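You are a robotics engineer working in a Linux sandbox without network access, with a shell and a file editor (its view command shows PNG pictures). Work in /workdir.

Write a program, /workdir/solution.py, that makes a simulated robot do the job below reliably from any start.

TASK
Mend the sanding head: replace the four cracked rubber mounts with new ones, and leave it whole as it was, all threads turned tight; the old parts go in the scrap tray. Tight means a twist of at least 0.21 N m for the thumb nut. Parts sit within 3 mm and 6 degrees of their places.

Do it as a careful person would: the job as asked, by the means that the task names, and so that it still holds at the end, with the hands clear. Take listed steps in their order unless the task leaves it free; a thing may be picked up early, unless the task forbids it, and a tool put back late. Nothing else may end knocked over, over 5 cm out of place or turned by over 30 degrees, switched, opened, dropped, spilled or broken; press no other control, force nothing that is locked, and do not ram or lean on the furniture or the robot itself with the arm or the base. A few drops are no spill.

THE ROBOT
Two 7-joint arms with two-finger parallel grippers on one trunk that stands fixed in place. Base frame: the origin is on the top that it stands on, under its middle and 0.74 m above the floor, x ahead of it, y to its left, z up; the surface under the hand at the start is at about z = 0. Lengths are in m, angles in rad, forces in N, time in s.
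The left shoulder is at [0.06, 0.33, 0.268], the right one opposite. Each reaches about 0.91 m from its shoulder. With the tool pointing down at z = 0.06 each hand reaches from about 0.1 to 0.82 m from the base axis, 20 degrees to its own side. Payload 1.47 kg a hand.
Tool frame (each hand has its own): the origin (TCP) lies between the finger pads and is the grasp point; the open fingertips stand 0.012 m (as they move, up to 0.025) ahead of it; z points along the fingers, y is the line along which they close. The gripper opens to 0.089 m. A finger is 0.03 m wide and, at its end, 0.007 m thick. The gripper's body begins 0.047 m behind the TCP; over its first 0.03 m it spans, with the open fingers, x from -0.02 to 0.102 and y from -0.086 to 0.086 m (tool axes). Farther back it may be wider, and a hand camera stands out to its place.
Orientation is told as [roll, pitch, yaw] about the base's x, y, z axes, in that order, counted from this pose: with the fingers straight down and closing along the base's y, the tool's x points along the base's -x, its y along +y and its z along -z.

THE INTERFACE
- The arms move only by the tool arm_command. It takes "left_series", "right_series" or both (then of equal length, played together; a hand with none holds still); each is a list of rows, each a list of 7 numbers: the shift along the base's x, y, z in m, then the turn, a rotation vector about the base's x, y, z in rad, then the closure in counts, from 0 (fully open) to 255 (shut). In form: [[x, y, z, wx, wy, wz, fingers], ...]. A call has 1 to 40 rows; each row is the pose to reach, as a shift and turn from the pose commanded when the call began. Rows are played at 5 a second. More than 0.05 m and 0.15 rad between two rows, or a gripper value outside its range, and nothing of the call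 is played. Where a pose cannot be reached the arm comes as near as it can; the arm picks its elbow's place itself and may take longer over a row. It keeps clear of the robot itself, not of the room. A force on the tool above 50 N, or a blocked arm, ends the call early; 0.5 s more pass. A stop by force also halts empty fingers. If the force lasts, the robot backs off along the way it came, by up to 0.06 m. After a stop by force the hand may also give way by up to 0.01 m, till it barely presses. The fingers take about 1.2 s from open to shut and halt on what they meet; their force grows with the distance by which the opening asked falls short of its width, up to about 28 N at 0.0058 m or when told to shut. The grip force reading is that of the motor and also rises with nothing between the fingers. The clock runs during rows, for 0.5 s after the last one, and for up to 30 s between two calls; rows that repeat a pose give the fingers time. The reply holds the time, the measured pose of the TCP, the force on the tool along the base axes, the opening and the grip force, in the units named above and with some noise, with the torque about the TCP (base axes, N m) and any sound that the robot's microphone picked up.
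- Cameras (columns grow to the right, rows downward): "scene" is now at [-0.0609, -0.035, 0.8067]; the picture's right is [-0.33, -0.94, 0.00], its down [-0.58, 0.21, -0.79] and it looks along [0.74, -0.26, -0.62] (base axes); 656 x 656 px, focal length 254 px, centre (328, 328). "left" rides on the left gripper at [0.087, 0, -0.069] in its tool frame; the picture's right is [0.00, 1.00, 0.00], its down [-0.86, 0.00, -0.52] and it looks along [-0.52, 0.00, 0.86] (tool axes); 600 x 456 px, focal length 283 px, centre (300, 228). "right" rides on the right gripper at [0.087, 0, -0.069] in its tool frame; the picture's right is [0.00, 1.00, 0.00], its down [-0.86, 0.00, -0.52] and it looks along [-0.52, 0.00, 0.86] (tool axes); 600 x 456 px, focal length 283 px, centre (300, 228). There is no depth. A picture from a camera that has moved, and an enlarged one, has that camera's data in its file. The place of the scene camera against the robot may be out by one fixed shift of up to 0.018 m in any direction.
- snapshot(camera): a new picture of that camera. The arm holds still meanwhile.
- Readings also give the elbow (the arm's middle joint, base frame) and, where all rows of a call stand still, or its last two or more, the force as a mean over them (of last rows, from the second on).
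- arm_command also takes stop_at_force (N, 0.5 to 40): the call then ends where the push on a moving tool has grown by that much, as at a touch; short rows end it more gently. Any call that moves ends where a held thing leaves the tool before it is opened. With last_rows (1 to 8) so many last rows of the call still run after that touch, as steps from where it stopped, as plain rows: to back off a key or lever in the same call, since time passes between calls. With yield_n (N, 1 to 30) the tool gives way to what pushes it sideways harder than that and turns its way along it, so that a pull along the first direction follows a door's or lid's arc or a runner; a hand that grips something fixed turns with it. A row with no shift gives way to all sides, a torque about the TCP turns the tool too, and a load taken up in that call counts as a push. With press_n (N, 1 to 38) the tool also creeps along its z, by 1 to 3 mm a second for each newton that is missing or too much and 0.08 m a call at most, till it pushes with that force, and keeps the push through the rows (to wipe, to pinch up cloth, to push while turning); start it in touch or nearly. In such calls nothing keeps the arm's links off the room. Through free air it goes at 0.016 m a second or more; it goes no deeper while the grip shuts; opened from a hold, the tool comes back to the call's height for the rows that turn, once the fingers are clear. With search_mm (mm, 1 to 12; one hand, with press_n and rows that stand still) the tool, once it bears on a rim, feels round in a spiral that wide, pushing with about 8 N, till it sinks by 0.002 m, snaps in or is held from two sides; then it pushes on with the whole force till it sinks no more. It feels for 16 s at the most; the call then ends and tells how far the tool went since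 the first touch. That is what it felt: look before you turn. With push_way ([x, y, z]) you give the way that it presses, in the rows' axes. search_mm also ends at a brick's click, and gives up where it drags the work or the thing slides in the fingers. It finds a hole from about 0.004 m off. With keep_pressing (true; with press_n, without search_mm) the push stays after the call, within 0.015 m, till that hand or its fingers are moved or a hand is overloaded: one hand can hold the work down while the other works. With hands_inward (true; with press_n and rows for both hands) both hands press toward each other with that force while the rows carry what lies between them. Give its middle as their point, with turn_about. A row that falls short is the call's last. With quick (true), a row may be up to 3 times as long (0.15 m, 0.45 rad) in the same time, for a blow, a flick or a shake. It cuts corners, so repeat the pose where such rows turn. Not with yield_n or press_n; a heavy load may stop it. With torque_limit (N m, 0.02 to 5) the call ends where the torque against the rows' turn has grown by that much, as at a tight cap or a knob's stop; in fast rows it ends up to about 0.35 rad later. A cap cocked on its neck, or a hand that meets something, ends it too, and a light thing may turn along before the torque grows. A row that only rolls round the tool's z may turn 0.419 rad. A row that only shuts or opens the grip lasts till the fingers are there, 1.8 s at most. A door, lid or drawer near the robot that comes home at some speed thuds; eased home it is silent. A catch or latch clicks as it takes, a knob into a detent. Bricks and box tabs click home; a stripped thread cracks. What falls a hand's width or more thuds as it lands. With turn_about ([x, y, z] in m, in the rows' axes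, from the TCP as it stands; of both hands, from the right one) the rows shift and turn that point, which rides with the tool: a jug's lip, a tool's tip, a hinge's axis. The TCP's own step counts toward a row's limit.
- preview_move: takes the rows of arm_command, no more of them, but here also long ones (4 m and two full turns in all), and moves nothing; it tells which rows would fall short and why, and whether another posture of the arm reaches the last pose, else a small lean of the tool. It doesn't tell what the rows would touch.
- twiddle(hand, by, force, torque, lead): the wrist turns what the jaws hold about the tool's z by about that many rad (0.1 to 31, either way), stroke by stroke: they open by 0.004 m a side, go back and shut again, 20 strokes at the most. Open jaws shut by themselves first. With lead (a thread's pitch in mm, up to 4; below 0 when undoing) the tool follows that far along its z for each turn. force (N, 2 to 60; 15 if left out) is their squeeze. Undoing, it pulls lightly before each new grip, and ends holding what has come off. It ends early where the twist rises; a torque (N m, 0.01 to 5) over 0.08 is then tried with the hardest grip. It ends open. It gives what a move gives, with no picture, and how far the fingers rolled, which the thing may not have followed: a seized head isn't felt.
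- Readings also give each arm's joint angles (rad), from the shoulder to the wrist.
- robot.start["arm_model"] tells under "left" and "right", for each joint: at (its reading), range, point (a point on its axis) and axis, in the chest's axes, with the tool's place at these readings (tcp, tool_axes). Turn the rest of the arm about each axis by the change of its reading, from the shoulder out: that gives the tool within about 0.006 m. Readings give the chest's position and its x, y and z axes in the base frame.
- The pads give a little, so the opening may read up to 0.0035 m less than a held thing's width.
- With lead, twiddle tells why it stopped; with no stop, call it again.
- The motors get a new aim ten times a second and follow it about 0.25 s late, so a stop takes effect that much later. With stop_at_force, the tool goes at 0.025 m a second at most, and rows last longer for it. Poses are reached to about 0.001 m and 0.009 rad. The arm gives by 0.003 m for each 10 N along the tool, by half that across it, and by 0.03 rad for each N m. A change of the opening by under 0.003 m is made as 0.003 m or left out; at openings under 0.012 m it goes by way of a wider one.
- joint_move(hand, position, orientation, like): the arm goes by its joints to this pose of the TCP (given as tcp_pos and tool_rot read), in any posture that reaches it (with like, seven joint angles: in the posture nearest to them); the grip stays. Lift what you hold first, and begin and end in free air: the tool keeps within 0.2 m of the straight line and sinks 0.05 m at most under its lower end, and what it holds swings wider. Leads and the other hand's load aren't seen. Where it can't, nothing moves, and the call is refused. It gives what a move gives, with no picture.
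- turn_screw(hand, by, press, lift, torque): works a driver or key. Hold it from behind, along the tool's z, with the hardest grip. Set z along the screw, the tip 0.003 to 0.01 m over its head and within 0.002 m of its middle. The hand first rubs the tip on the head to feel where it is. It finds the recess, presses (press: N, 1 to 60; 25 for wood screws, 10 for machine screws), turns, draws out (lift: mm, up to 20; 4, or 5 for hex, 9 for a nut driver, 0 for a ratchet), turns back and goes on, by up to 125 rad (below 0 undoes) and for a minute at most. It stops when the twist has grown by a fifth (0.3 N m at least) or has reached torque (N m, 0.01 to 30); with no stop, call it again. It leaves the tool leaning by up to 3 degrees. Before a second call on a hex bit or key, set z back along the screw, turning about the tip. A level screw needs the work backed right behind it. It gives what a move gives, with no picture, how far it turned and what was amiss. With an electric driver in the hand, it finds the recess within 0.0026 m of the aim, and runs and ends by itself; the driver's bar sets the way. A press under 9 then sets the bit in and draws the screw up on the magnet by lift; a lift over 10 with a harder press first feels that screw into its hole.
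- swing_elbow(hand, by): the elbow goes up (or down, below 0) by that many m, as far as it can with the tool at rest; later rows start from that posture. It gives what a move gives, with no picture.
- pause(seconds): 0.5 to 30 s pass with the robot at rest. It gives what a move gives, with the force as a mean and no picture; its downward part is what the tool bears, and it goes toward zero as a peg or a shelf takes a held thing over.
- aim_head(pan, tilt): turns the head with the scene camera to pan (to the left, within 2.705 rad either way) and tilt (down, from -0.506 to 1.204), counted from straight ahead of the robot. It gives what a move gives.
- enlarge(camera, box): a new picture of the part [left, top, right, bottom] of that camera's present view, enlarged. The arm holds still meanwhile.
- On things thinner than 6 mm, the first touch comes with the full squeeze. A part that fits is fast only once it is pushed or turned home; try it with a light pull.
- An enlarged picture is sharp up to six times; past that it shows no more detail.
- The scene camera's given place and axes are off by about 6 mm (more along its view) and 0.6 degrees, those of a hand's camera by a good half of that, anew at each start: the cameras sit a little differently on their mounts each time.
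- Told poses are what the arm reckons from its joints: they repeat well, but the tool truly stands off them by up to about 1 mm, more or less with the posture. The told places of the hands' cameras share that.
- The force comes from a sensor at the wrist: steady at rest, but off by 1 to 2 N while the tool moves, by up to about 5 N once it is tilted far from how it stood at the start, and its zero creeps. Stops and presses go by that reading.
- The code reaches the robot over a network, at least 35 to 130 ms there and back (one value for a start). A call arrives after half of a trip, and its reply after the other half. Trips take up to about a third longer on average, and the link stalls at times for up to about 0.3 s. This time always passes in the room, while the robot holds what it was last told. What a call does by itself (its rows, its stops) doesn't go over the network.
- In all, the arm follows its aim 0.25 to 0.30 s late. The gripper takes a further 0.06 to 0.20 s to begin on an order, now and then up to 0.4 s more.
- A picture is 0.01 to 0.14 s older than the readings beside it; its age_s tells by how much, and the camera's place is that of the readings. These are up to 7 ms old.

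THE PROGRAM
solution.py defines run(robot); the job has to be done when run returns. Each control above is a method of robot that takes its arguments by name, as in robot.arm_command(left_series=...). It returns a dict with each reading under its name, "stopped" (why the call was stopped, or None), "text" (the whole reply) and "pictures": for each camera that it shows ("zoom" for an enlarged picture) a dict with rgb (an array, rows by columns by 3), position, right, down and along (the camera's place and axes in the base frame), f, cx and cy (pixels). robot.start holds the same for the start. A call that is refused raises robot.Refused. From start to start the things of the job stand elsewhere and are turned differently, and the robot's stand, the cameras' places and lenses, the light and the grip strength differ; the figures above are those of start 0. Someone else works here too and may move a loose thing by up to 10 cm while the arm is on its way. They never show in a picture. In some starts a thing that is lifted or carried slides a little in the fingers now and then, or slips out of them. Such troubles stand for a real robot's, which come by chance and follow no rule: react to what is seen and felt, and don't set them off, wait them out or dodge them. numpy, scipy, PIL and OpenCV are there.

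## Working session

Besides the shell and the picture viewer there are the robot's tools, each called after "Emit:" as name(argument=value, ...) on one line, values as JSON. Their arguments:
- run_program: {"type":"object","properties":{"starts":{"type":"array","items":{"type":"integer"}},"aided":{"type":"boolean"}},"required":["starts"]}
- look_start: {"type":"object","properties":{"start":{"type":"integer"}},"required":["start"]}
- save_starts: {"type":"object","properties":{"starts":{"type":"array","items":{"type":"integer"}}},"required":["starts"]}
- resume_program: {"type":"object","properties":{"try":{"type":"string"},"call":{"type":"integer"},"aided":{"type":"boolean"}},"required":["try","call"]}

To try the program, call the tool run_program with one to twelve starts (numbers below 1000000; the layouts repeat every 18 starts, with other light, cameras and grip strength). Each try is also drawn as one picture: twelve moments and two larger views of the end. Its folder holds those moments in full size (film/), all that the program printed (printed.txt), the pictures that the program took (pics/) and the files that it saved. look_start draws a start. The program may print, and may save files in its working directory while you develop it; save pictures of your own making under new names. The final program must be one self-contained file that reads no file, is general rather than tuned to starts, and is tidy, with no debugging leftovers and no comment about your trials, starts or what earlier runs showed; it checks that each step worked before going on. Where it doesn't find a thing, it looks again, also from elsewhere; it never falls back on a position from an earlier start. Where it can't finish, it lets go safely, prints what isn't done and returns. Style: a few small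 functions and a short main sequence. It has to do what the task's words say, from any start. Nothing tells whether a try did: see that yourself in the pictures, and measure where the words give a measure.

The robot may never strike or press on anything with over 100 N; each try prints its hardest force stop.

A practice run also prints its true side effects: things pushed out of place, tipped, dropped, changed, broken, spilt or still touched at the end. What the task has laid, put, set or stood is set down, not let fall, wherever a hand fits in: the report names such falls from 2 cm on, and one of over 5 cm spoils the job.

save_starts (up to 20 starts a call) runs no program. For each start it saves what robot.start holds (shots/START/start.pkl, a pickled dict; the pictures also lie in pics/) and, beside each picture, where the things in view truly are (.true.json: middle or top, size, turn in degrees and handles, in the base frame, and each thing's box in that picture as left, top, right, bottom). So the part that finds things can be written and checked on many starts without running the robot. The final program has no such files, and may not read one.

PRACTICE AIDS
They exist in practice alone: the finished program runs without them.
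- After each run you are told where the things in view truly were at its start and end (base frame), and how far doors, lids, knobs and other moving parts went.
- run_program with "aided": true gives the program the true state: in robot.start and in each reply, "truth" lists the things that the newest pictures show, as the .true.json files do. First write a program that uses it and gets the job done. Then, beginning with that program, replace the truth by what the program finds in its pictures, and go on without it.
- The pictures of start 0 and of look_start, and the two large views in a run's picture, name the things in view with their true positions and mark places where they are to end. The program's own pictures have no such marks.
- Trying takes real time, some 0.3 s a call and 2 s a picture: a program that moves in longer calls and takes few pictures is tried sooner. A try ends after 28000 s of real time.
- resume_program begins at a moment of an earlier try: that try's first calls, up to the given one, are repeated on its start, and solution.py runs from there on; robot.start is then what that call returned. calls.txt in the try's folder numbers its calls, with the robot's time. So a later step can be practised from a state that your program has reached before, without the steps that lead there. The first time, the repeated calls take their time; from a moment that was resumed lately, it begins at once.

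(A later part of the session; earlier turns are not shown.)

```bash
cd /workdir && ls && ls dev runs && cat build.sh && wc -l dev/main.py && sed -n 1,330p dev/main.py
```

```text
build.sh
cal0.py
colstat.py
dev
e1.py
e2.py
e3.py
e4.py
e5.py
e6.py
ev.py
fk.py
lib0.py
mont.py
ortho.py
pics
post.py
runs
shots
show.sh
slides.py
solution.py
start0
dev:
ed.py
main.py
main_v1.py
main_v2.py
offline.py
offpark.py
old_solution.py
wrap.py
x1.py
x_prev.py
x_survey.py

runs:
002_start0
003_start0
004_start0
005_start0
006_start0
007_start0
008_start0
008_start1
008_start2
008_start3
008_start4
008_start5
008_start6
008_start7
008_start8
009_start0
010_start4
011_start4
011_start6
012_start6
013_start0
013_start1
013_start11
013_start15
013_start17
013_start2
013_start3
013_start5
013_start6
013_start7
013_start8
013_start9
014_start8
015_start9
016_start10
016_start13
017_start18
017_start19
017_start20
017_start21
017_start22
017_start24
017_start25
017_start26
017_start28
017_start31
017_start33
017_start35
018_start18
018_start20
018_start22
018_start23
018_start27
018_start29
018_start30
018_start31
018_start32
018_start34
018_start36
018_start37
019_start13
019_start16
019_start4
#!/bin/bash
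# build.sh [extra.py]
cd /workdir; python3 - "$1" <<'P'
import sys
w=open('dev/wrap.py').read()
if sys.argv[1]: w=w.replace('#EXTRA',open(sys.argv[1]).read())
s=open('dev/main.py').read()+w
compile(s,'solution.py','exec'); open('solution.py','w').write(s)
P
731 dev/main.py
"""Replaces the four rubber mounts of a sanding head, working with one arm and its hand camera.

Places on the bench are told in the frame of the head: u along the pad and away from the robot, v to its left.
The yaw of a hand is the direction in which its camera looks; the fingers close across it.
"""
from collections import namedtuple
from contextlib import suppress

import cv2
import numpy as np
from scipy.optimize import least_squares
from scipy.spatial.transform import Rotation

# Ranges of hue in degrees, and of saturation, and the least brightness as a share of the green bench's
COLOURS = dict(red=(-12, 6.2, 0.35, 1, 0.25), salmon=(5.2, 15, 0.3, 0.56, 0.7), rubber=(14, 29.5, 0.28, 1, 0.3),
               wood=(29.5, 52, 0.25, 0.6, 0.6), brass=(35, 54, 0.58, 1, 0.4), green=(90, 165, 0.07, 0.3, 0.35),
               grey=(-60, 300, 0, 0.07, 0.65), slate=(175, 290, 0, 0.2, 0.65))
BENCH_GREEN = np.array([0.878, 1, 0.896])

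# grip: height of the tool point over the top face; seat: height of that face in the whole head
Kind = namedtuple('Kind', 'name colour length width height grip seat')
PAD = Kind('pad', 'salmon', 0.174, 0.058, 0.034, -0.002, 0.141)
NUT = Kind('nut', 'brass', 0.028, 0.028, 0.012, 0.0145, 0.132)
WASHER = Kind('washer', 'grey slate', 0.024, 0.024, 0.006, 0.0203, 0.120)
PLATE = Kind('plate', 'grey slate', 0.170, 0.058, 0.010, 0.0125, 0.114)
OLD = Kind('old mount', 'rubber', 0.016, 0.016, 0.030, 0.005, 0.104)
NEW = Kind('new mount', 'rubber', 0.016, 0.016, 0.030, 0.005, 0.104)
TRAY = Kind('tray', 'red', 0.140, 0.110, 0.030, 0, None)
BLOCK = Kind('block', 'wood', 0.176, 0.080, 0.016, 0, None)
MOUNT_HOLES = [(0.062, 0.018), (-0.062, 0.018), (0.062, -0.018), (-0.062, -0.018)]
SCRAP_SPOTS = [(0.03, 0.02), (0.03, -0.02), (-0.03, 0.02), (-0.03, -0.02)]
CARRIER_TOP, SPINDLE_TOP, STUD, TRAY_FLOOR = 0.080, 0.131, 0.006, 0.004
THREAD_PITCH, THREAD_LENGTH, NUT_TWIST = 1.25, 0.0075, 0.3

BENCH_VIEWS = [(0.12, -0.12, 0.5), (-0.16, -0.1, 0.5), (-0.18, -0.04, 1)]  # u, v, yaw in half turns
TRAVEL_Z, FINGERTIP, WIDE_OPEN, LEG = 0.19, 0.025, 0.089, 0.15
UP, FLAT = np.array([0, 0, 1.0]), np.array([1.0, 1.0, 0])


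class Unfinished(Exception):
    pass


class Lost(Unfinished):
    pass


def turned(points, yaw):
    cos, sin = np.cos(yaw), np.sin(yaw)
    return np.asarray(points) @ [[cos, sin, 0], [-sin, cos, 0], [0, 0, 1]]


def wrapped(angle, period=2 * np.pi):
    return (angle + period / 2) % period - period / 2


def apart(a, b):
    return np.linalg.norm((a - b)[..., :2], axis=-1)


def lattice(half_x, half_y, step):
    xs, ys = (np.linspace(-half, half, 2 * int(round(half / step)) + 1) for half in (half_x, half_y))
    return np.stack(np.meshgrid(xs, ys, [0.0], indexing='ij'), -1)[:, :, 0]


class Thing:
    """A part or a place for one, told by the middle of its top face."""

    def __init__(self, kind, top, yaw=0.0, loose=True):
        self.kind, self.top, self.yaw, self.loose = kind, np.array(top, float), yaw, loose
        self.round = kind.length == kind.width

    def point(self, local):
        return self.top + turned(local, self.yaw)

    def local(self, points):
        return turned(points - self.top, -self.yaw)

    def covers(self, points, margin=0.0):
        return (abs(self.local(points)[..., :2]) < np.array([self.kind.length, self.kind.width]) / 2 + margin).all(-1)

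    def move_to(self, place):
        self.top, self.yaw, self.loose = place.top.copy(), place.yaw, place.loose


# ---------------------------------------------------------------- seeing

def smoothed(picture):
    return cv2.GaussianBlur(picture['rgb'].astype('f4'), (0, 0), 1.0) + 4


def white_balance(picture):
    """The gains that give the bench its true green; None if it is out of view."""
    rgb = smoothed(picture)
    red, blue = np.log(rgb[..., 0] / rgb[..., 1]), np.log(rgb[..., 2] / rgb[..., 1])
    bench = rgb[(red + blue < -0.18) & (abs(red - blue) < 0.4) & (rgb[..., 1] > 35)]
    return BENCH_GREEN / np.median(bench / bench[:, 1:2], 0) / np.median(bench[:, 1]) if len(bench) > 1500 else None


def camera_frame(picture):
    return np.array([picture[key] for key in ('position', 'right', 'down', 'along')])


class View:
    """A picture as hue, saturation and brightness, with the place and axes of its camera."""

    def __init__(self, picture, gains, frame, fix=np.zeros(6)):
        self.f, self.centre, self.frame = picture['f'], np.array([picture['cx'], picture['cy']]) - 0.5, frame
        self.hsv = cv2.cvtColor((smoothed(picture) * gains).astype('f4'), cv2.COLOR_RGB2HSV)
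        self.hsv[..., 0] = (self.hsv[..., 0] + 60) % 360 - 60
        self.visible = np.ones(self.hsv.shape[:2], 'u1')
        self.correct(fix)

    def correct(self, fix):
        self.origin = self.frame[0] + fix[:3] @ self.frame[1:]
        self.axes = Rotation.from_rotvec(fix[3:]).as_matrix() @ self.frame[1:]

    def pixel(self, points):
        rays = (points - self.origin) @ self.axes.T
        return rays[..., :2] / np.maximum(rays[..., 2:], 1e-3) * self.f + self.centre

    def place(self, pixels, z):
        rays = np.c_[(pixels - self.centre) / self.f, np.ones(len(pixels))] @ self.axes
        return self.origin + rays * (z - self.origin[2]) / rays[:, 2:]

    def sample(self, image, points):
        return cv2.remap(image.astype('f4'), self.pixel(points).astype('f4'), None, cv2.INTER_LINEAR)

    def shows(self, colour, points):
        masks = [cv2.inRange(self.hsv, (hue, dull, dark), (last_hue, vivid, 99))
                 for hue, last_hue, dull, vivid, dark in map(COLOURS.get, colour.split())]
        return self.sample(np.any(masks, 0) * self.visible, points)

    def hide(self, thing):
        outline = thing.point(rim(thing)[0] + 0.005 * rim(thing)[1])
        pixels = self.pixel(np.vstack([outline, outline - thing.kind.height * UP]))
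        cv2.fillConvexPoly(self.visible, cv2.convexHull(np.clip(pixels, -5000, 5000).astype('i4')), 0)


def rim(thing):
    """Points on the edge of the top face and their outward normals, in the thing's own frame."""
    half = np.array([thing.kind.length, thing.kind.width, 0]) / 2
    if thing.round:
        normals = np.array([turned([1, 0, 0], angle) for angle in np.radians(np.arange(0, 360, 7.5))])
        return normals * half, normals
    normals = np.repeat([[1, 0, 0], [0, 1, 0], [-1, 0, 0], [0, -1, 0]], 24, 0)
    return (normals + turned(normals, np.pi / 2) * np.tile(np.linspace(-0.85, 0.85, 24), 4)[:, None]) * half, normals


def stencil(kind, yaw, step):
    border = kind.width / 6
    half = step * np.ceil((np.hypot(kind.length, kind.width) / 2 + border) / step)
    x, y, _ = np.moveaxis(abs(turned(lattice(half, half, step), -yaw)), -1, 0)
    beyond = np.hypot(x, y) - kind.width / 2 if kind.length == kind.width else \
        np.maximum(x - kind.length / 2, y - kind.width / 2)
    inside, around = beyond < 0, (beyond >= 0) & (beyond < border)
    return (inside / inside.sum() - around / around.sum()).astype('f4')


def match(views, thing, reach, allowed=lambda points: True):
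    """The best likeness of the thing within reach of its place, and how like it is, up to 1."""
    kind, step = thing.kind, thing.kind.width / 14
    points = thing.top + lattice(reach + kind.length * 0.7, reach + kind.length * 0.7, step)
    mask = np.max([view.shows(kind.colour, points) for view in views], 0)
    near = (apart(points, thing.top) <= reach) & allowed(points)
    yaws = thing.yaw + np.radians([0] if thing.round else np.arange(-90, 90, 5))
    scores = np.array([cv2.filter2D(mask, -1, stencil(kind, yaw, step)) * near for yaw in yaws])
    turn, i, j = np.unravel_index(scores.argmax(), scores.shape)
    return Thing(kind, points[i, j], yaws[turn]), scores.max()


def edges(view, thing, reach):
    points, normals = rim(thing)
    lines = thing.point(points[:, None] + normals[:, None] * np.linspace(-reach, reach, 31)[:, None])
    inside = view.shows(thing.kind.colour, lines)
    seen = view.sample(view.visible, lines).min(1) > 0.99
    good = seen & (inside[:, :4].mean(1) > 0.9) & (inside[:, -4:].mean(1) < 0.1)
    offsets = (inside.sum(1, keepdims=True) - 15.5) / 15 * reach
    return view.pixel(thing.point(points + normals * offsets))[good], points[good], normals[good]


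def fit(views, thing, reaches, fix=None):
    """Moves the thing onto its edges in the views, and with fix the camera too. Tells the share that agrees."""
    def misfit(x):
        trial = Thing(thing.kind, [x[0], x[1], thing.top[2]], x[2])
        for view in views if fix is not None else []:
            view.correct(x[4:])
        gaps = [((trial.local(view.place(pixels, trial.top[2])) - points) * normals).sum(1) - x[3]
                for view, (pixels, points, normals) in zip(views, found)]
        return np.concatenate(gaps + [x[3:4], 0.05 * (x[:3] - [*thing.top[:2], thing.yaw]) * [1, 1, 0.1]])

    x = np.r_[thing.top[:2], thing.yaw, 0, [] if fix is None else fix]
    for reach in reaches:
        found = [edges(view, thing, reach) for view in views]
        x = least_squares(misfit, x, loss='soft_l1', f_scale=2e-4, max_nfev=100).x
        thing.top[:2], thing.yaw = x[:2], x[2]
    if fix is not None:
        fix[:] = x[4:]
    return (abs(misfit(x)[:-4]) < 7e-4).sum() / len(views) / len(rim(thing)[0])


# ---------------------------------------------------------------- moving

class Hand:
    def __init__(self, robot, side):
        self.robot, self.side, self.mirror = robot, side, 1 if side == 'left' else -1
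        self.shoulder = np.array([0.06, 0.33 * self.mirror, 0])
        self.opening, self.held, self.gains, self.fix = WIDE_OPEN, None, None, np.zeros(6)
        self.by_wall = side == 'left'
        self.note(robot.start)
        self.lens = robot.start['pictures'][side]
        frame = camera_frame(self.lens)
        frame[0] -= self.position
        self.camera = Rotation.from_euler('xyz', self.angles).inv().apply(frame)

    def read(self, name):
        return np.array(self.reply[f'{self.side}_{name}'])

    def note(self, reply, trust=1.0):
        """Keeps track of the commanded pose, drawn toward the measured one, and of the thing in the fingers."""
        self.reply = reply
        position, angles = self.read('tcp_pos'), self.read('tool_rot')
        if trust < 1 and not reply['stopped'] and np.linalg.norm(position - self.position) < 0.004:
            self.position = self.position + trust * (position - self.position)
            self.angles = self.angles + trust * wrapped(angles - self.angles)
        else:
            expected = self.bearing(position) + np.pi + self.mirror * self.read('joint angles')[6]
            angles[2] = expected + wrapped(angles[2] - expected)
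            self.position, self.angles = position, angles
        if self.held and ('left the tool' in reply['text'] or not 0.75 < self.read('width') / self.held.kind.width < 1.15):
            lost, self.held = self.held, None
            raise Lost(f'the {lost.kind.name} is not in the fingers')
        return reply['text']

    def bearing(self, position):
        return np.arctan2(*(position - self.shoulder)[1::-1])

    def wrist_turn(self, position, yaw):
        return wrapped(yaw - self.bearing(position) - np.pi)

    def unwound(self, position, yaw):
        return self.bearing(position) + np.pi + self.wrist_turn(position, yaw)

    def play(self, rows, trust=0.3, **options):
        series = [[*map(float, row), max(0.0, 255 * (1 - self.opening / WIDE_OPEN))] for row in rows]
        return self.note(self.robot.arm_command(**{self.side + '_series': series}, **options), trust)

    def go(self, position, yaw=None, step=0.035, **options):
        """A straight move with the fingers down. False if something stopped it."""
        position = np.array(position, float)
        yaw = self.angles[2] if yaw is None else self.unwound(position, yaw)
        for _ in range(4):
            shift, turn = position - self.position, [0, 0, yaw] - self.angles
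            count = int(max(1, np.ceil(np.linalg.norm(shift) / step), np.ceil(np.linalg.norm(turn) / 0.14)))
            shares = np.arange(1, min(count, 22) + 1)[:, None] / count
            turns = Rotation.from_euler('xyz', self.angles + shares * turn) * Rotation.from_euler('xyz', self.angles).inv()
            self.position, self.angles = self.position + shares[-1] * shift, self.angles + shares[-1] * turn
            self.play(np.c_[shares * shift, turns.as_rotvec()], **options)
            if shares[-1] == 1 or self.reply['stopped']:
                break
        return not self.reply['stopped']

    def level(self, z, **options):
        return self.go([*self.position[:2], z], **options)

    def feel(self, position, force=4):
        """A slow move that ends at a touch. True if it touched."""
        return not self.go(position, step=0.003, stop_at_force=force)

    def travel(self, position, yaw):
        """Up, across and down. The arm by the wall goes in short legs and minds its elbow between them."""
        if self.position[2] < TRAVEL_Z - 0.005:
            self.level(TRAVEL_Z)
        over = np.array([*position[:2], max(TRAVEL_Z, position[2])])
        for _ in range(12):
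            self.tuck_elbow(over)
            start, turn = self.position, self.unwound(over, yaw) - self.angles[2]
            share = 1 / max(1, np.ceil(apart(over, start) / LEG), np.ceil(abs(turn) / 1.7)) if self.by_wall else 1
            if not self.go(start + share * (over - start), self.angles[2] + share * turn):
                self.go(start)
                break
            if share == 1:
                if (position[2] >= TRAVEL_Z or self.go(position)) and apart(self.position, position) < 0.01:
                    return
                break
        raise Unfinished('the arm is blocked or out of reach')

    def lean(self):
        return -self.mirror * turned(self.read('elbow') - self.shoulder, -self.bearing(self.position))[1]

    def swing(self, by):
        self.note(self.robot.swing_elbow(hand=self.side, by=by))

    def tuck_elbow(self, goal):
        """Near the shoulder an upright elbow would rise into a shelf; leaning inward it stays low and clear."""
        if self.by_wall and self.lean() < 0.015 and apart(goal, self.shoulder) < 0.5:
            self.go(self.shoulder + [0.55, 0, TRAVEL_Z + 0.01])
            if self.lean() < -0.015:
                self.swing(0.1)
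            for roll in (0.8, 0.4, 1.3):
                like = self.read('joint angles') * [0, 1, 0, 1, 1, 1, 1] + [-roll, -0.2, roll, 0, 0, 0, 0]
                with suppress(self.robot.Refused):
                    if self.lean() < 0.015:
                        self.note(self.robot.joint_move(hand=self.side, position=self.position.tolist(), like=like.tolist(),
                                                        orientation=wrapped(self.angles).tolist()))
            if self.lean() < 0.015:
                raise Unfinished('the elbow cannot be kept clear of the wall')
        if self.by_wall and 0.015 <= self.lean() < 0.13:
            self.swing(-0.03)

    def jaws(self, opening):
        self.opening = opening
        self.play(np.zeros((1, 6)), trust=0)

    def press(self, force, **options):
        return self.play(np.zeros((2 if options else 10, 6)), trust=1, press_n=force, **options)

    def twiddle(self, by, **options):
        text = self.note(self.robot.twiddle(hand=self.side, by=by, lead=float(np.sign(by)) * THREAD_PITCH, **options))
        self.opening = float(self.read('width'))
        return text

    def look(self, point=None, radius=1.0):
        """A view from the hand at rest, enlarged round the point if one is given."""
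        self.note(self.robot.pause(seconds=0.5), trust=0)
        frame = Rotation.from_euler('xyz', self.read('tool_rot')).apply(self.camera)
        frame[0] += self.read('tcp_pos')
        if point is None:
            picture = self.robot.snapshot(camera=self.side)['pictures'][self.side]
        else:
```

```bash
cd /workdir && sed -n 330,731p dev/main.py
```

```text
        else:
            size, ray = np.array(self.lens['rgb'].shape[1::-1]), frame[1:] @ (point - frame[0])
            half = size * np.clip(self.lens['f'] * radius / ray[2] / size[1], 1 / 12, 1 / 2)
            middle = np.clip(size / 2 + self.lens['f'] * ray[:2] / ray[2], half, size - half)
            box = [int(round(edge)) for edge in np.r_[middle - half, middle + half]]
            picture = self.robot.enlarge(camera=self.side, box=box)['pictures']['zoom']
        if self.gains is None:
            self.gains = white_balance(picture)
        return View(picture, 0 if self.gains is None else self.gains, frame, self.fix)


# ---------------------------------------------------------------- finding room

def opening_for(kind):
    return kind.width + (0.026 if kind is PAD else 0.014)


def hand_boxes(kind):
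    """The open hand as boxes round the tool point: back, front, half width, underside."""
    half = opening_for(kind) / 2
    return [(-0.015, 0.015, half + 0.008, -0.025), (-0.018, 0.018, half + 0.016, -0.015),
            (-0.02, 0.02, half + 0.03, 0.01), (-0.02, 0.02, half + 0.042, 0.025),
            (-0.102, 0.02, 0.05, 0.047), (-0.02, 0.02, 0.086, 0.047), (-0.102, 0.05, 0.06, 0.08)]


def ease(hand, cloud, position, yaw, boxes):
    """How well a pose suits the hand: its gap to the obstacles, up to 0.02 m, less what is awkward for the arm."""
    x, y, z = turned(cloud[cloud[:, 2] > position[2] - FINGERTIP - 0.001] - position, -yaw).T
    gap = min(np.max([back - x, x - front, abs(y) - half, 2 * (under - z)], 0).min(initial=0.02)
              for back, front, half, under in boxes)
    cramped = max(0, (0.35 if hand.by_wall else 0.3) - apart(position, hand.shoulder))
    return gap - 0.1 * cramped - (abs(hand.wrist_turn(position, yaw)) > 2.4)


class Bench:
    """What is known of the workplace: the head, the things, and where the green bench and the grey top lie bare."""
    STEP = 0.005

    def __init__(self, head, views, idle_hand):
        self.head, self.idle_hand, self.things = head, idle_hand, []
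        self.cells = head.point(lattice(0.55, 0.4, self.STEP)) * FLAT
        u, v, _ = np.moveaxis(head.local(self.cells), -1, 0)
        self.green, grey = (self.opened(np.max([view.shows(colour, self.cells) for view in views], 0) > 0.9)
                            for colour in ('green', 'slate'))
        hull = cv2.convexHull(cv2.findNonZero(self.green.astype('u1')))
        outline = cv2.fillConvexPoly(np.zeros(u.shape, 'u1'), hull, 1) > 0
        self.inland = v - v[outline].min()
        self.grey = grey & (u < u[outline].min()) & (self.inland > 0) & (apart(self.cells, 0) > 0.2)
        self.clutter = ~self.green & (outline | (v > 0) & (u > u[outline].min())) & ((abs(u) > 0.1) | (abs(v) > 0.08))

    @staticmethod
    def opened(mask):
        return cv2.morphologyEx(mask.astype('u1'), cv2.MORPH_OPEN, np.ones((3, 3))) > 0

    def at(self, grid, points):
        index = np.round(self.head.local(points)[..., :2] / self.STEP).astype(int) + np.array(grid.shape) // 2
        index = np.clip(index, 0, np.array(grid.shape) - 1)
        return grid[index[..., 0], index[..., 1]]

    def seat(self, kind, u=0.0, v=0.0):
        yaw = self.head.yaw + (np.pi / 2 if kind in (OLD, NEW) else np.pi)
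        return Thing(kind, self.head.point([u, v, kind.seat - PAD.seat]), yaw, loose=False)

    def add(self, thing):
        self.things.append(thing)
        return thing

    def obstacles(self, but=None):
        """Points on the tops of all that the hand must keep off; clutter of unknown shape counts as tall."""
        fixed = [lattice(0.086, 0.038, 0.01) + CARRIER_TOP * UP, lattice(0.055, 0.055, 0.01) + 0.008 * UP,
                 lattice(0.012, 0.03, 0.01) + [0, 0.065, 0.07], SPINDLE_TOP * UP]
        clouds = [self.head.point(points - PAD.seat * UP) for points in fixed]
        clouds += [self.idle_hand + lattice(0.05, 0.05, 0.01), self.cells[::2, ::2][self.clutter[::2, ::2]] + 0.27 * UP]
        clouds += [thing.point(rim(thing)[0] if thing.kind is TRAY else
                               lattice(thing.kind.length / 2, thing.kind.width / 2, 0.008))
                   for thing in self.things if thing is not but]
        return np.vstack([cloud.reshape(-1, 3) for cloud in clouds])

    def parking_place(self, hand, kind):
        """A bare spot with room for the hand, near the head, and for a steel part on the green if it can be."""
        free = ~np.any([thing.covers(self.cells) for thing in self.things if thing.loose], 0)
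        margin = self.STEP * np.max([cv2.distanceTransform((bare & free).astype('u1'), cv2.DIST_L2, 3)
                                     for bare in (self.green, self.grey)], 0)
        reach = apart(self.cells, hand.shoulder)
        spots = self.cells[::3, ::3][((margin > kind.width / 2 + 0.012) & (reach > 0.24) & (reach < 0.68)
                                      & (apart(np.linspace(self.head.top, self.cells, 12), self.idle_hand).min(0) > 0.17))[::3, ::3]]
        cloud, footprint = self.obstacles(), lattice(kind.length / 2, kind.width / 2, 0.01)
        boxes = hand_boxes(kind) + [(-kind.length / 2, kind.length / 2, kind.width / 2, -0.1)]

        def merit(place):
            edge = self.at(margin, place.point(footprint)).min()
            return -1 if edge < 0.008 else (
                ease(hand, cloud, place.top + kind.grip * UP, place.yaw, boxes)
                + 0.2 * min(edge, 0.04) + 0.05 * min(self.at(self.inland, place.top), 0.12)
                - 0.04 * apart(place.top, self.head.top) - 0.002 * abs(place.yaw - self.head.yaw - np.pi)
                - 0.03 * ('grey' in kind.colour and self.at(self.grey, place.top)))
        best = max((Thing(kind, spot + kind.height * UP, self.head.yaw + turn * np.pi)
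                    for spot in spots for turn in (1, 0.5, 1.5, 0.85, 1.15)), key=merit, default=None)
        if best is None or merit(best) < -0.012:
            raise Unfinished(f'there is no room to put the {kind.name} down')
        return best


# ---------------------------------------------------------------- first look

def guess_head(robot):
    """Where the pad, or failing that the middle of the bench, shows in the first pictures."""
    views = [View(picture, gains, camera_frame(picture)) for picture in robot.start['pictures'].values()
             if (gains := white_balance(picture)) is not None]
    floor = lattice(0.8, 0.8, 0.01)
    green = [floor[(view.shows('green', floor) > 0.9) & (apart(floor, 0) < 0.75)] for view in views]
    if not sum(map(len, green)):
        raise Unfinished('the bench is not in view')
    middle = Thing(PAD, np.median(np.vstack(green), 0) + PAD.seat * UP)
    pad, score = match(views, middle, 0.3)
    return pad if score > 0.2 else middle


def find_head(hand, guess):
    """Finds the pad from above, then measures it from three sides, which also tells how the camera truly sits."""
    bearing = hand.bearing(guess.top)
    hand.level(0.305)
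    hand.go(guess.top * FLAT + 0.305 * UP)
    for shift in ((0, 0, 0), (0.1, 0, 0), (0, 0.1, 0), (0, -0.1, 0)):
        hand.travel(guess.top * FLAT + 0.3 * UP + turned(shift, bearing), bearing + np.pi)
        views = [hand.look()]
        head, score = match(views, guess, 0.25)
        if score > 0.5:
            break
    else:
        raise Unfinished('the sanding head was not found')
    head.yaw = bearing + wrapped(head.yaw - bearing, np.pi)
    for u, turn in ((0, 1.5), (0, 1), (-0.04, 0.5), (0.05, 0.5)):
        hand.travel(head.point([u, 0, 0.065]), head.yaw + turn * np.pi)
        views.append(hand.look())
    if fit(views[1:], head, (0.012, 0.005, 0.002), hand.fix) < 0.5:
        raise Unfinished('the sanding head could not be measured')
    return head, views


def stand_aside(hand, head):
    """Takes the idle hand out of the way if it hangs over the open side of the workplace."""
    u, v, z = head.local(hand.position)
    if v < 0:
        hand.go(head.point([u - 0.05, min(v, -0.45), z]))
    return hand.position


# ---------------------------------------------------------------- the job

class Job:
    def __init__(self, robot):
        guess = guess_head(robot)
        self.hand, self.idle = (Hand(robot, side) for side in ('left', 'right')[::1 if guess.top[1] > 0 else -1])
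        self.guess, self.bench, self.spare_mounts = guess, None, []

    def survey(self):
        head, views = find_head(self.hand, self.guess)
        idle_hand = stand_aside(self.idle, head)
        views += [self.look_over(head, *pose) for pose in BENCH_VIEWS]
        bench = self.bench = Bench(head, views, idle_hand)
        self.tray, self.block = (bench.add(match(views, Thing(kind, head.top * FLAT + 0.016 * UP), 0.4)[0])
                                 for kind in (TRAY, BLOCK))
        self.tray.top[2] = TRAY.height
        bench.clutter = bench.opened(bench.clutter & ~self.tray.covers(bench.cells, 0.03)
                                     & ~self.block.covers(bench.cells, 0.03))
        self.parts = {kind: bench.add(bench.seat(kind)) for kind in (PAD, NUT, WASHER, PLATE)}
        self.old_mounts = [bench.add(bench.seat(OLD, *hole)) for hole in MOUNT_HOLES]
        self.locate(self.tray)
        self.find_spares()

    def look_over(self, head, u, v, turn):
        self.hand.travel(head.point([u, v, 0.13]), head.yaw + turn * np.pi)
        return self.hand.look()

    def look_down(self, thing):
        """Brings the camera over the thing, with a long thing lying across the picture."""
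        def station(yaw):
            return thing.top * FLAT + max(TRAVEL_Z, thing.top[2] + 0.08) * UP \
                + turned([0.08 - 0.4 * thing.kind.width, 0, 0], yaw)
        hand, cloud = self.hand, self.bench.obstacles()
        yaws = thing.yaw + np.pi * np.array([0, 0.5, 1, 1.5] if thing.round else [0.5, 1.5])
        yaw = max(yaws, key=lambda yaw: ease(hand, cloud, station(yaw), yaw, hand_boxes(thing.kind))
                  - 0.002 * abs(wrapped(yaw - hand.angles[2])))
        hand.travel(station(yaw), yaw)
        return hand.look(thing.top, 0.02 + 0.6 * thing.kind.length)

    def spot(self, thing):
        """Measures the thing at or near its place; the view that showed it, or None."""
        for _ in range(3):
            view = self.look_down(thing)
            found, score = match([view], thing, 0.015 + thing.kind.width / 2)
            if score < 0.4:
                return None
            share = fit([view], found, (0.004, 0.0015))
            settled = apart(found.top, thing.top) < 0.012 and abs(found.yaw - thing.yaw) < 0.3
            thing.move_to(found)
            if settled:
                return view if share > 0.3 or score > 0.8 else None
        return None

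    def locate(self, thing):
        return self.spot(thing) or self.search(thing)

    def search(self, thing):
        """Looks over the whole workplace for a thing that has fallen or was moved."""
        bench, kind = self.bench, thing.kind
        others = [other for other in bench.things if other is not thing and other.kind.colour == kind.colour]
        open_ground = ~bench.clutter & (cv2.dilate((bench.green | bench.grey).astype('u1'), np.ones((3, 3))) > 0)
        head_top = CARRIER_TOP if self.parts[PLATE].loose or kind is PLATE else PLATE.seat
        for pose in BENCH_VIEWS + [(0.0, -0.05, 1.5), (0.1, -0.05, 1)]:
            view = self.look_over(bench.head, *pose)
            for other in others:
                view.hide(other)
            for floor, reach in ((0, 0.5), (head_top, 0.09)):
                middle = Thing(kind, bench.head.top * FLAT + (floor + kind.height) * UP, thing.yaw)
                found, score = match([view], middle, reach, lambda points: bench.at(open_ground, points) | (floor > 0))
                if score > 0.4:
                    thing.move_to(found)
                    close_view = self.spot(thing)
                    if close_view:
                        return close_view
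        raise Unfinished(f'the {kind.name} was not found')

    def find_spares(self):
        view = self.locate(self.block)
        self.bench.things = [thing for thing in self.bench.things if thing not in self.spare_mounts]
        self.spare_mounts = []
        for _ in MOUNT_HOLES:
            mount, score = match([view], Thing(NEW, self.block.top + (NEW.height - STUD) * UP, self.block.yaw), 0.1,
                                 self.block.covers)
            if score > 0.35:
                view.hide(mount)
                self.spare_mounts.append(self.bench.add(mount))

    def grip_yaw(self, thing, top):
        cloud, boxes = self.bench.obstacles(but=thing), hand_boxes(thing.kind)
        turns = np.radians(np.arange(-180, 180, 15) if thing.round else [0, 180])
        return thing.yaw + max(turns, key=lambda turn: ease(self.hand, cloud, top + thing.kind.grip * UP,
                                                            thing.yaw + turn, boxes) - 0.002 * abs(turn))

    def pick(self, thing):
        hand, kind = self.hand, thing.kind
        if thing.loose:
            self.locate(thing)
        yaw = self.grip_yaw(thing, thing.top) if thing.loose else thing.yaw
        grip = thing.top + kind.grip * UP
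        hand.travel(grip * FLAT + TRAVEL_Z * UP, yaw)
        hand.jaws(opening_for(kind))
        hand.go(thing.top + (FINGERTIP + 0.01) * UP, yaw)
        if hand.feel(grip, 6):
            if hand.position[2] > grip[2] + 0.003:
                raise Lost(f'the {kind.name} is not where it was seen')
            hand.level(hand.position[2] + 0.001)
        if kind is NUT and not thing.loose:
            self.undo_nut(grip)
        hand.held = thing
        hand.jaws(0)
        if thing.loose and not thing.round:
            self.check_grip(thing)
        hand.level(hand.position[2] + 0.012, step=0.004)
        thing.loose = True
        hand.level(TRAVEL_Z)

    def check_grip(self, thing):
        """A long thing that was moved at the last moment may be held off its middle."""
        view = self.hand.look()
        found, score = match([view], thing, 0.08)
        fit([view], found, (0.006, 0.002))
        if score < 0.4 or apart(found.top, self.hand.position) > 0.004:
            self.hand.held = None
            raise Lost(f'the {thing.kind.name} is not held by its middle')

    def undo_nut(self, grip):
        """Turns the nut back until it follows a light pull."""
        hand = self.hand
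        for _ in range(6):
            if 'come off' in hand.twiddle(-25):
                return
            height = min(hand.position[2], grip[2] + THREAD_LENGTH)
            hand.level(height)
            hand.jaws(0)
            if not hand.feel(hand.position + 0.005 * UP):
                return
            hand.level(height)
        raise Unfinished('the nut does not come off')

    def release(self, place):
        hand, thing = self.hand, self.hand.held
        hand.held = None
        thing.move_to(place)
        hand.jaws(opening_for(thing.kind))
        hand.level(hand.position[2] + 0.03, step=0.015)

    def set_down(self, place):
        rest = place.top + place.kind.grip * UP
        self.hand.travel(rest + 0.04 * UP, place.yaw)
        if not self.hand.feel(rest - 0.008 * UP) or self.hand.position[2] > rest[2] + 0.012:
            raise Unfinished(f'the place for the {place.kind.name} is not clear')
        self.release(place)

    def scrap(self, spot):
        self.locate(self.tray)
        top = self.tray.point([*spot, TRAY_FLOOR])
        self.set_down(Thing(OLD, top, self.grip_yaw(self.hand.held, top)))

    def insert(self, seat):
        """Lowers the held part onto its seat, feeling round for the holes where it comes to rest too high."""
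        hand, kind = self.hand, seat.kind
        home = seat.top + kind.grip * UP
        entry = {NEW: STUD, PLATE: 0.028, WASHER: 0.018, NUT: 0.012, PAD: 0.02}[kind]
        rests_at = home[2] + (THREAD_LENGTH + 0.001 if kind is NUT else 0)
        hand.travel(home + (entry + 0.01) * UP, seat.yaw)
        hand.feel(home - 0.004 * UP)
        if kind is PAD:
            hand.press(25)
        for width in (4, 4, 8):
            if hand.position[2] < rests_at + 0.0015:
                break
            hand.press(25 if kind is PAD else 8, search_mm=width)
        thing = hand.held
        if kind is NUT:
            self.tighten_nut(home)
            hand.held = thing
        self.release(seat)
        if not self.sits_home(seat):
            thing.loose = True
            raise Lost(f'the {kind.name} does not sit in its place')

    def tighten_nut(self, home):
        self.hand.held = None
        for _ in range(6):
            if 'torque asked for' in self.hand.twiddle(25, torque=NUT_TWIST):
                return
            self.hand.level(home[2] + 0.002, step=0.003, stop_at_force=6)
        raise Unfinished('the nut does not come tight')

    def sits_home(self, seat):
        """Touches the top of a fitted part, beside the spindle, to tell its height."""
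        touch = seat.point([0, 0, STUD] if seat.kind is NEW else [0.021, 0, 0]) + FINGERTIP * UP
        self.hand.level(touch[2] + 0.02)
        self.hand.jaws(0)
        self.hand.go(touch + 0.02 * UP, seat.yaw)
        self.hand.feel(touch - 0.005 * UP)
        return abs(self.hand.position[2] - touch[2]) < 0.0025

    def transfer(self, thing, deliver, *where):
        for tries_left in range(3, -1, -1):
            try:
                self.pick(thing)
                return deliver(*where)
            except Lost:
                if not tries_left:
                    raise
                self.hand.jaws(opening_for(thing.kind))
                if thing.loose:
                    self.search(thing)

    def take_apart(self):
        places = {kind: self.bench.add(self.bench.parking_place(self.hand, kind)) for kind in (PLATE, WASHER, PAD, NUT)}
        for kind, part in self.parts.items():
            self.bench.things.remove(places[kind])
            self.transfer(part, self.set_down, places[kind])

    def scrap_old_mounts(self):
        for mount, spot in zip(self.old_mounts, SCRAP_SPOTS):
            self.transfer(mount, self.scrap, spot)

    def fit_new_mounts(self):
        for hole in MOUNT_HOLES:
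            self.find_spares()
            if not self.spare_mounts:
                raise Unfinished('no new mount is left on the block')
            self.transfer(self.spare_mounts.pop(), self.insert, self.bench.seat(NEW, *hole))

    def put_together(self):
        for kind in (PLATE, WASHER, NUT, PAD):
            self.transfer(self.parts[kind], self.insert, self.bench.seat(kind))

    def stand_clear(self):
        hand = self.hand
        with suppress(Unfinished):
            if hand.held:
                self.set_down(self.bench.parking_place(hand, hand.held.kind))
        with suppress(Unfinished):
            if hand.held:
                hand.feel(hand.position * FLAT)
                self.release(hand.held)
        hand.level(max(hand.position[2], 0.22))


def run(robot):
    job, steps = None, [Job.survey, Job.take_apart, Job.scrap_old_mounts, Job.fit_new_mounts, Job.put_together]
    try:
        job = Job(robot)
        while steps:
            steps[0](job)
            steps.pop(0)
    except (Unfinished, robot.Refused) as trouble:
        print(f'Stopped: {trouble}. Not done:', ', '.join(step.__name__.replace('_', ' ') for step in steps))
    if job:
        job.stand_clear()
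```

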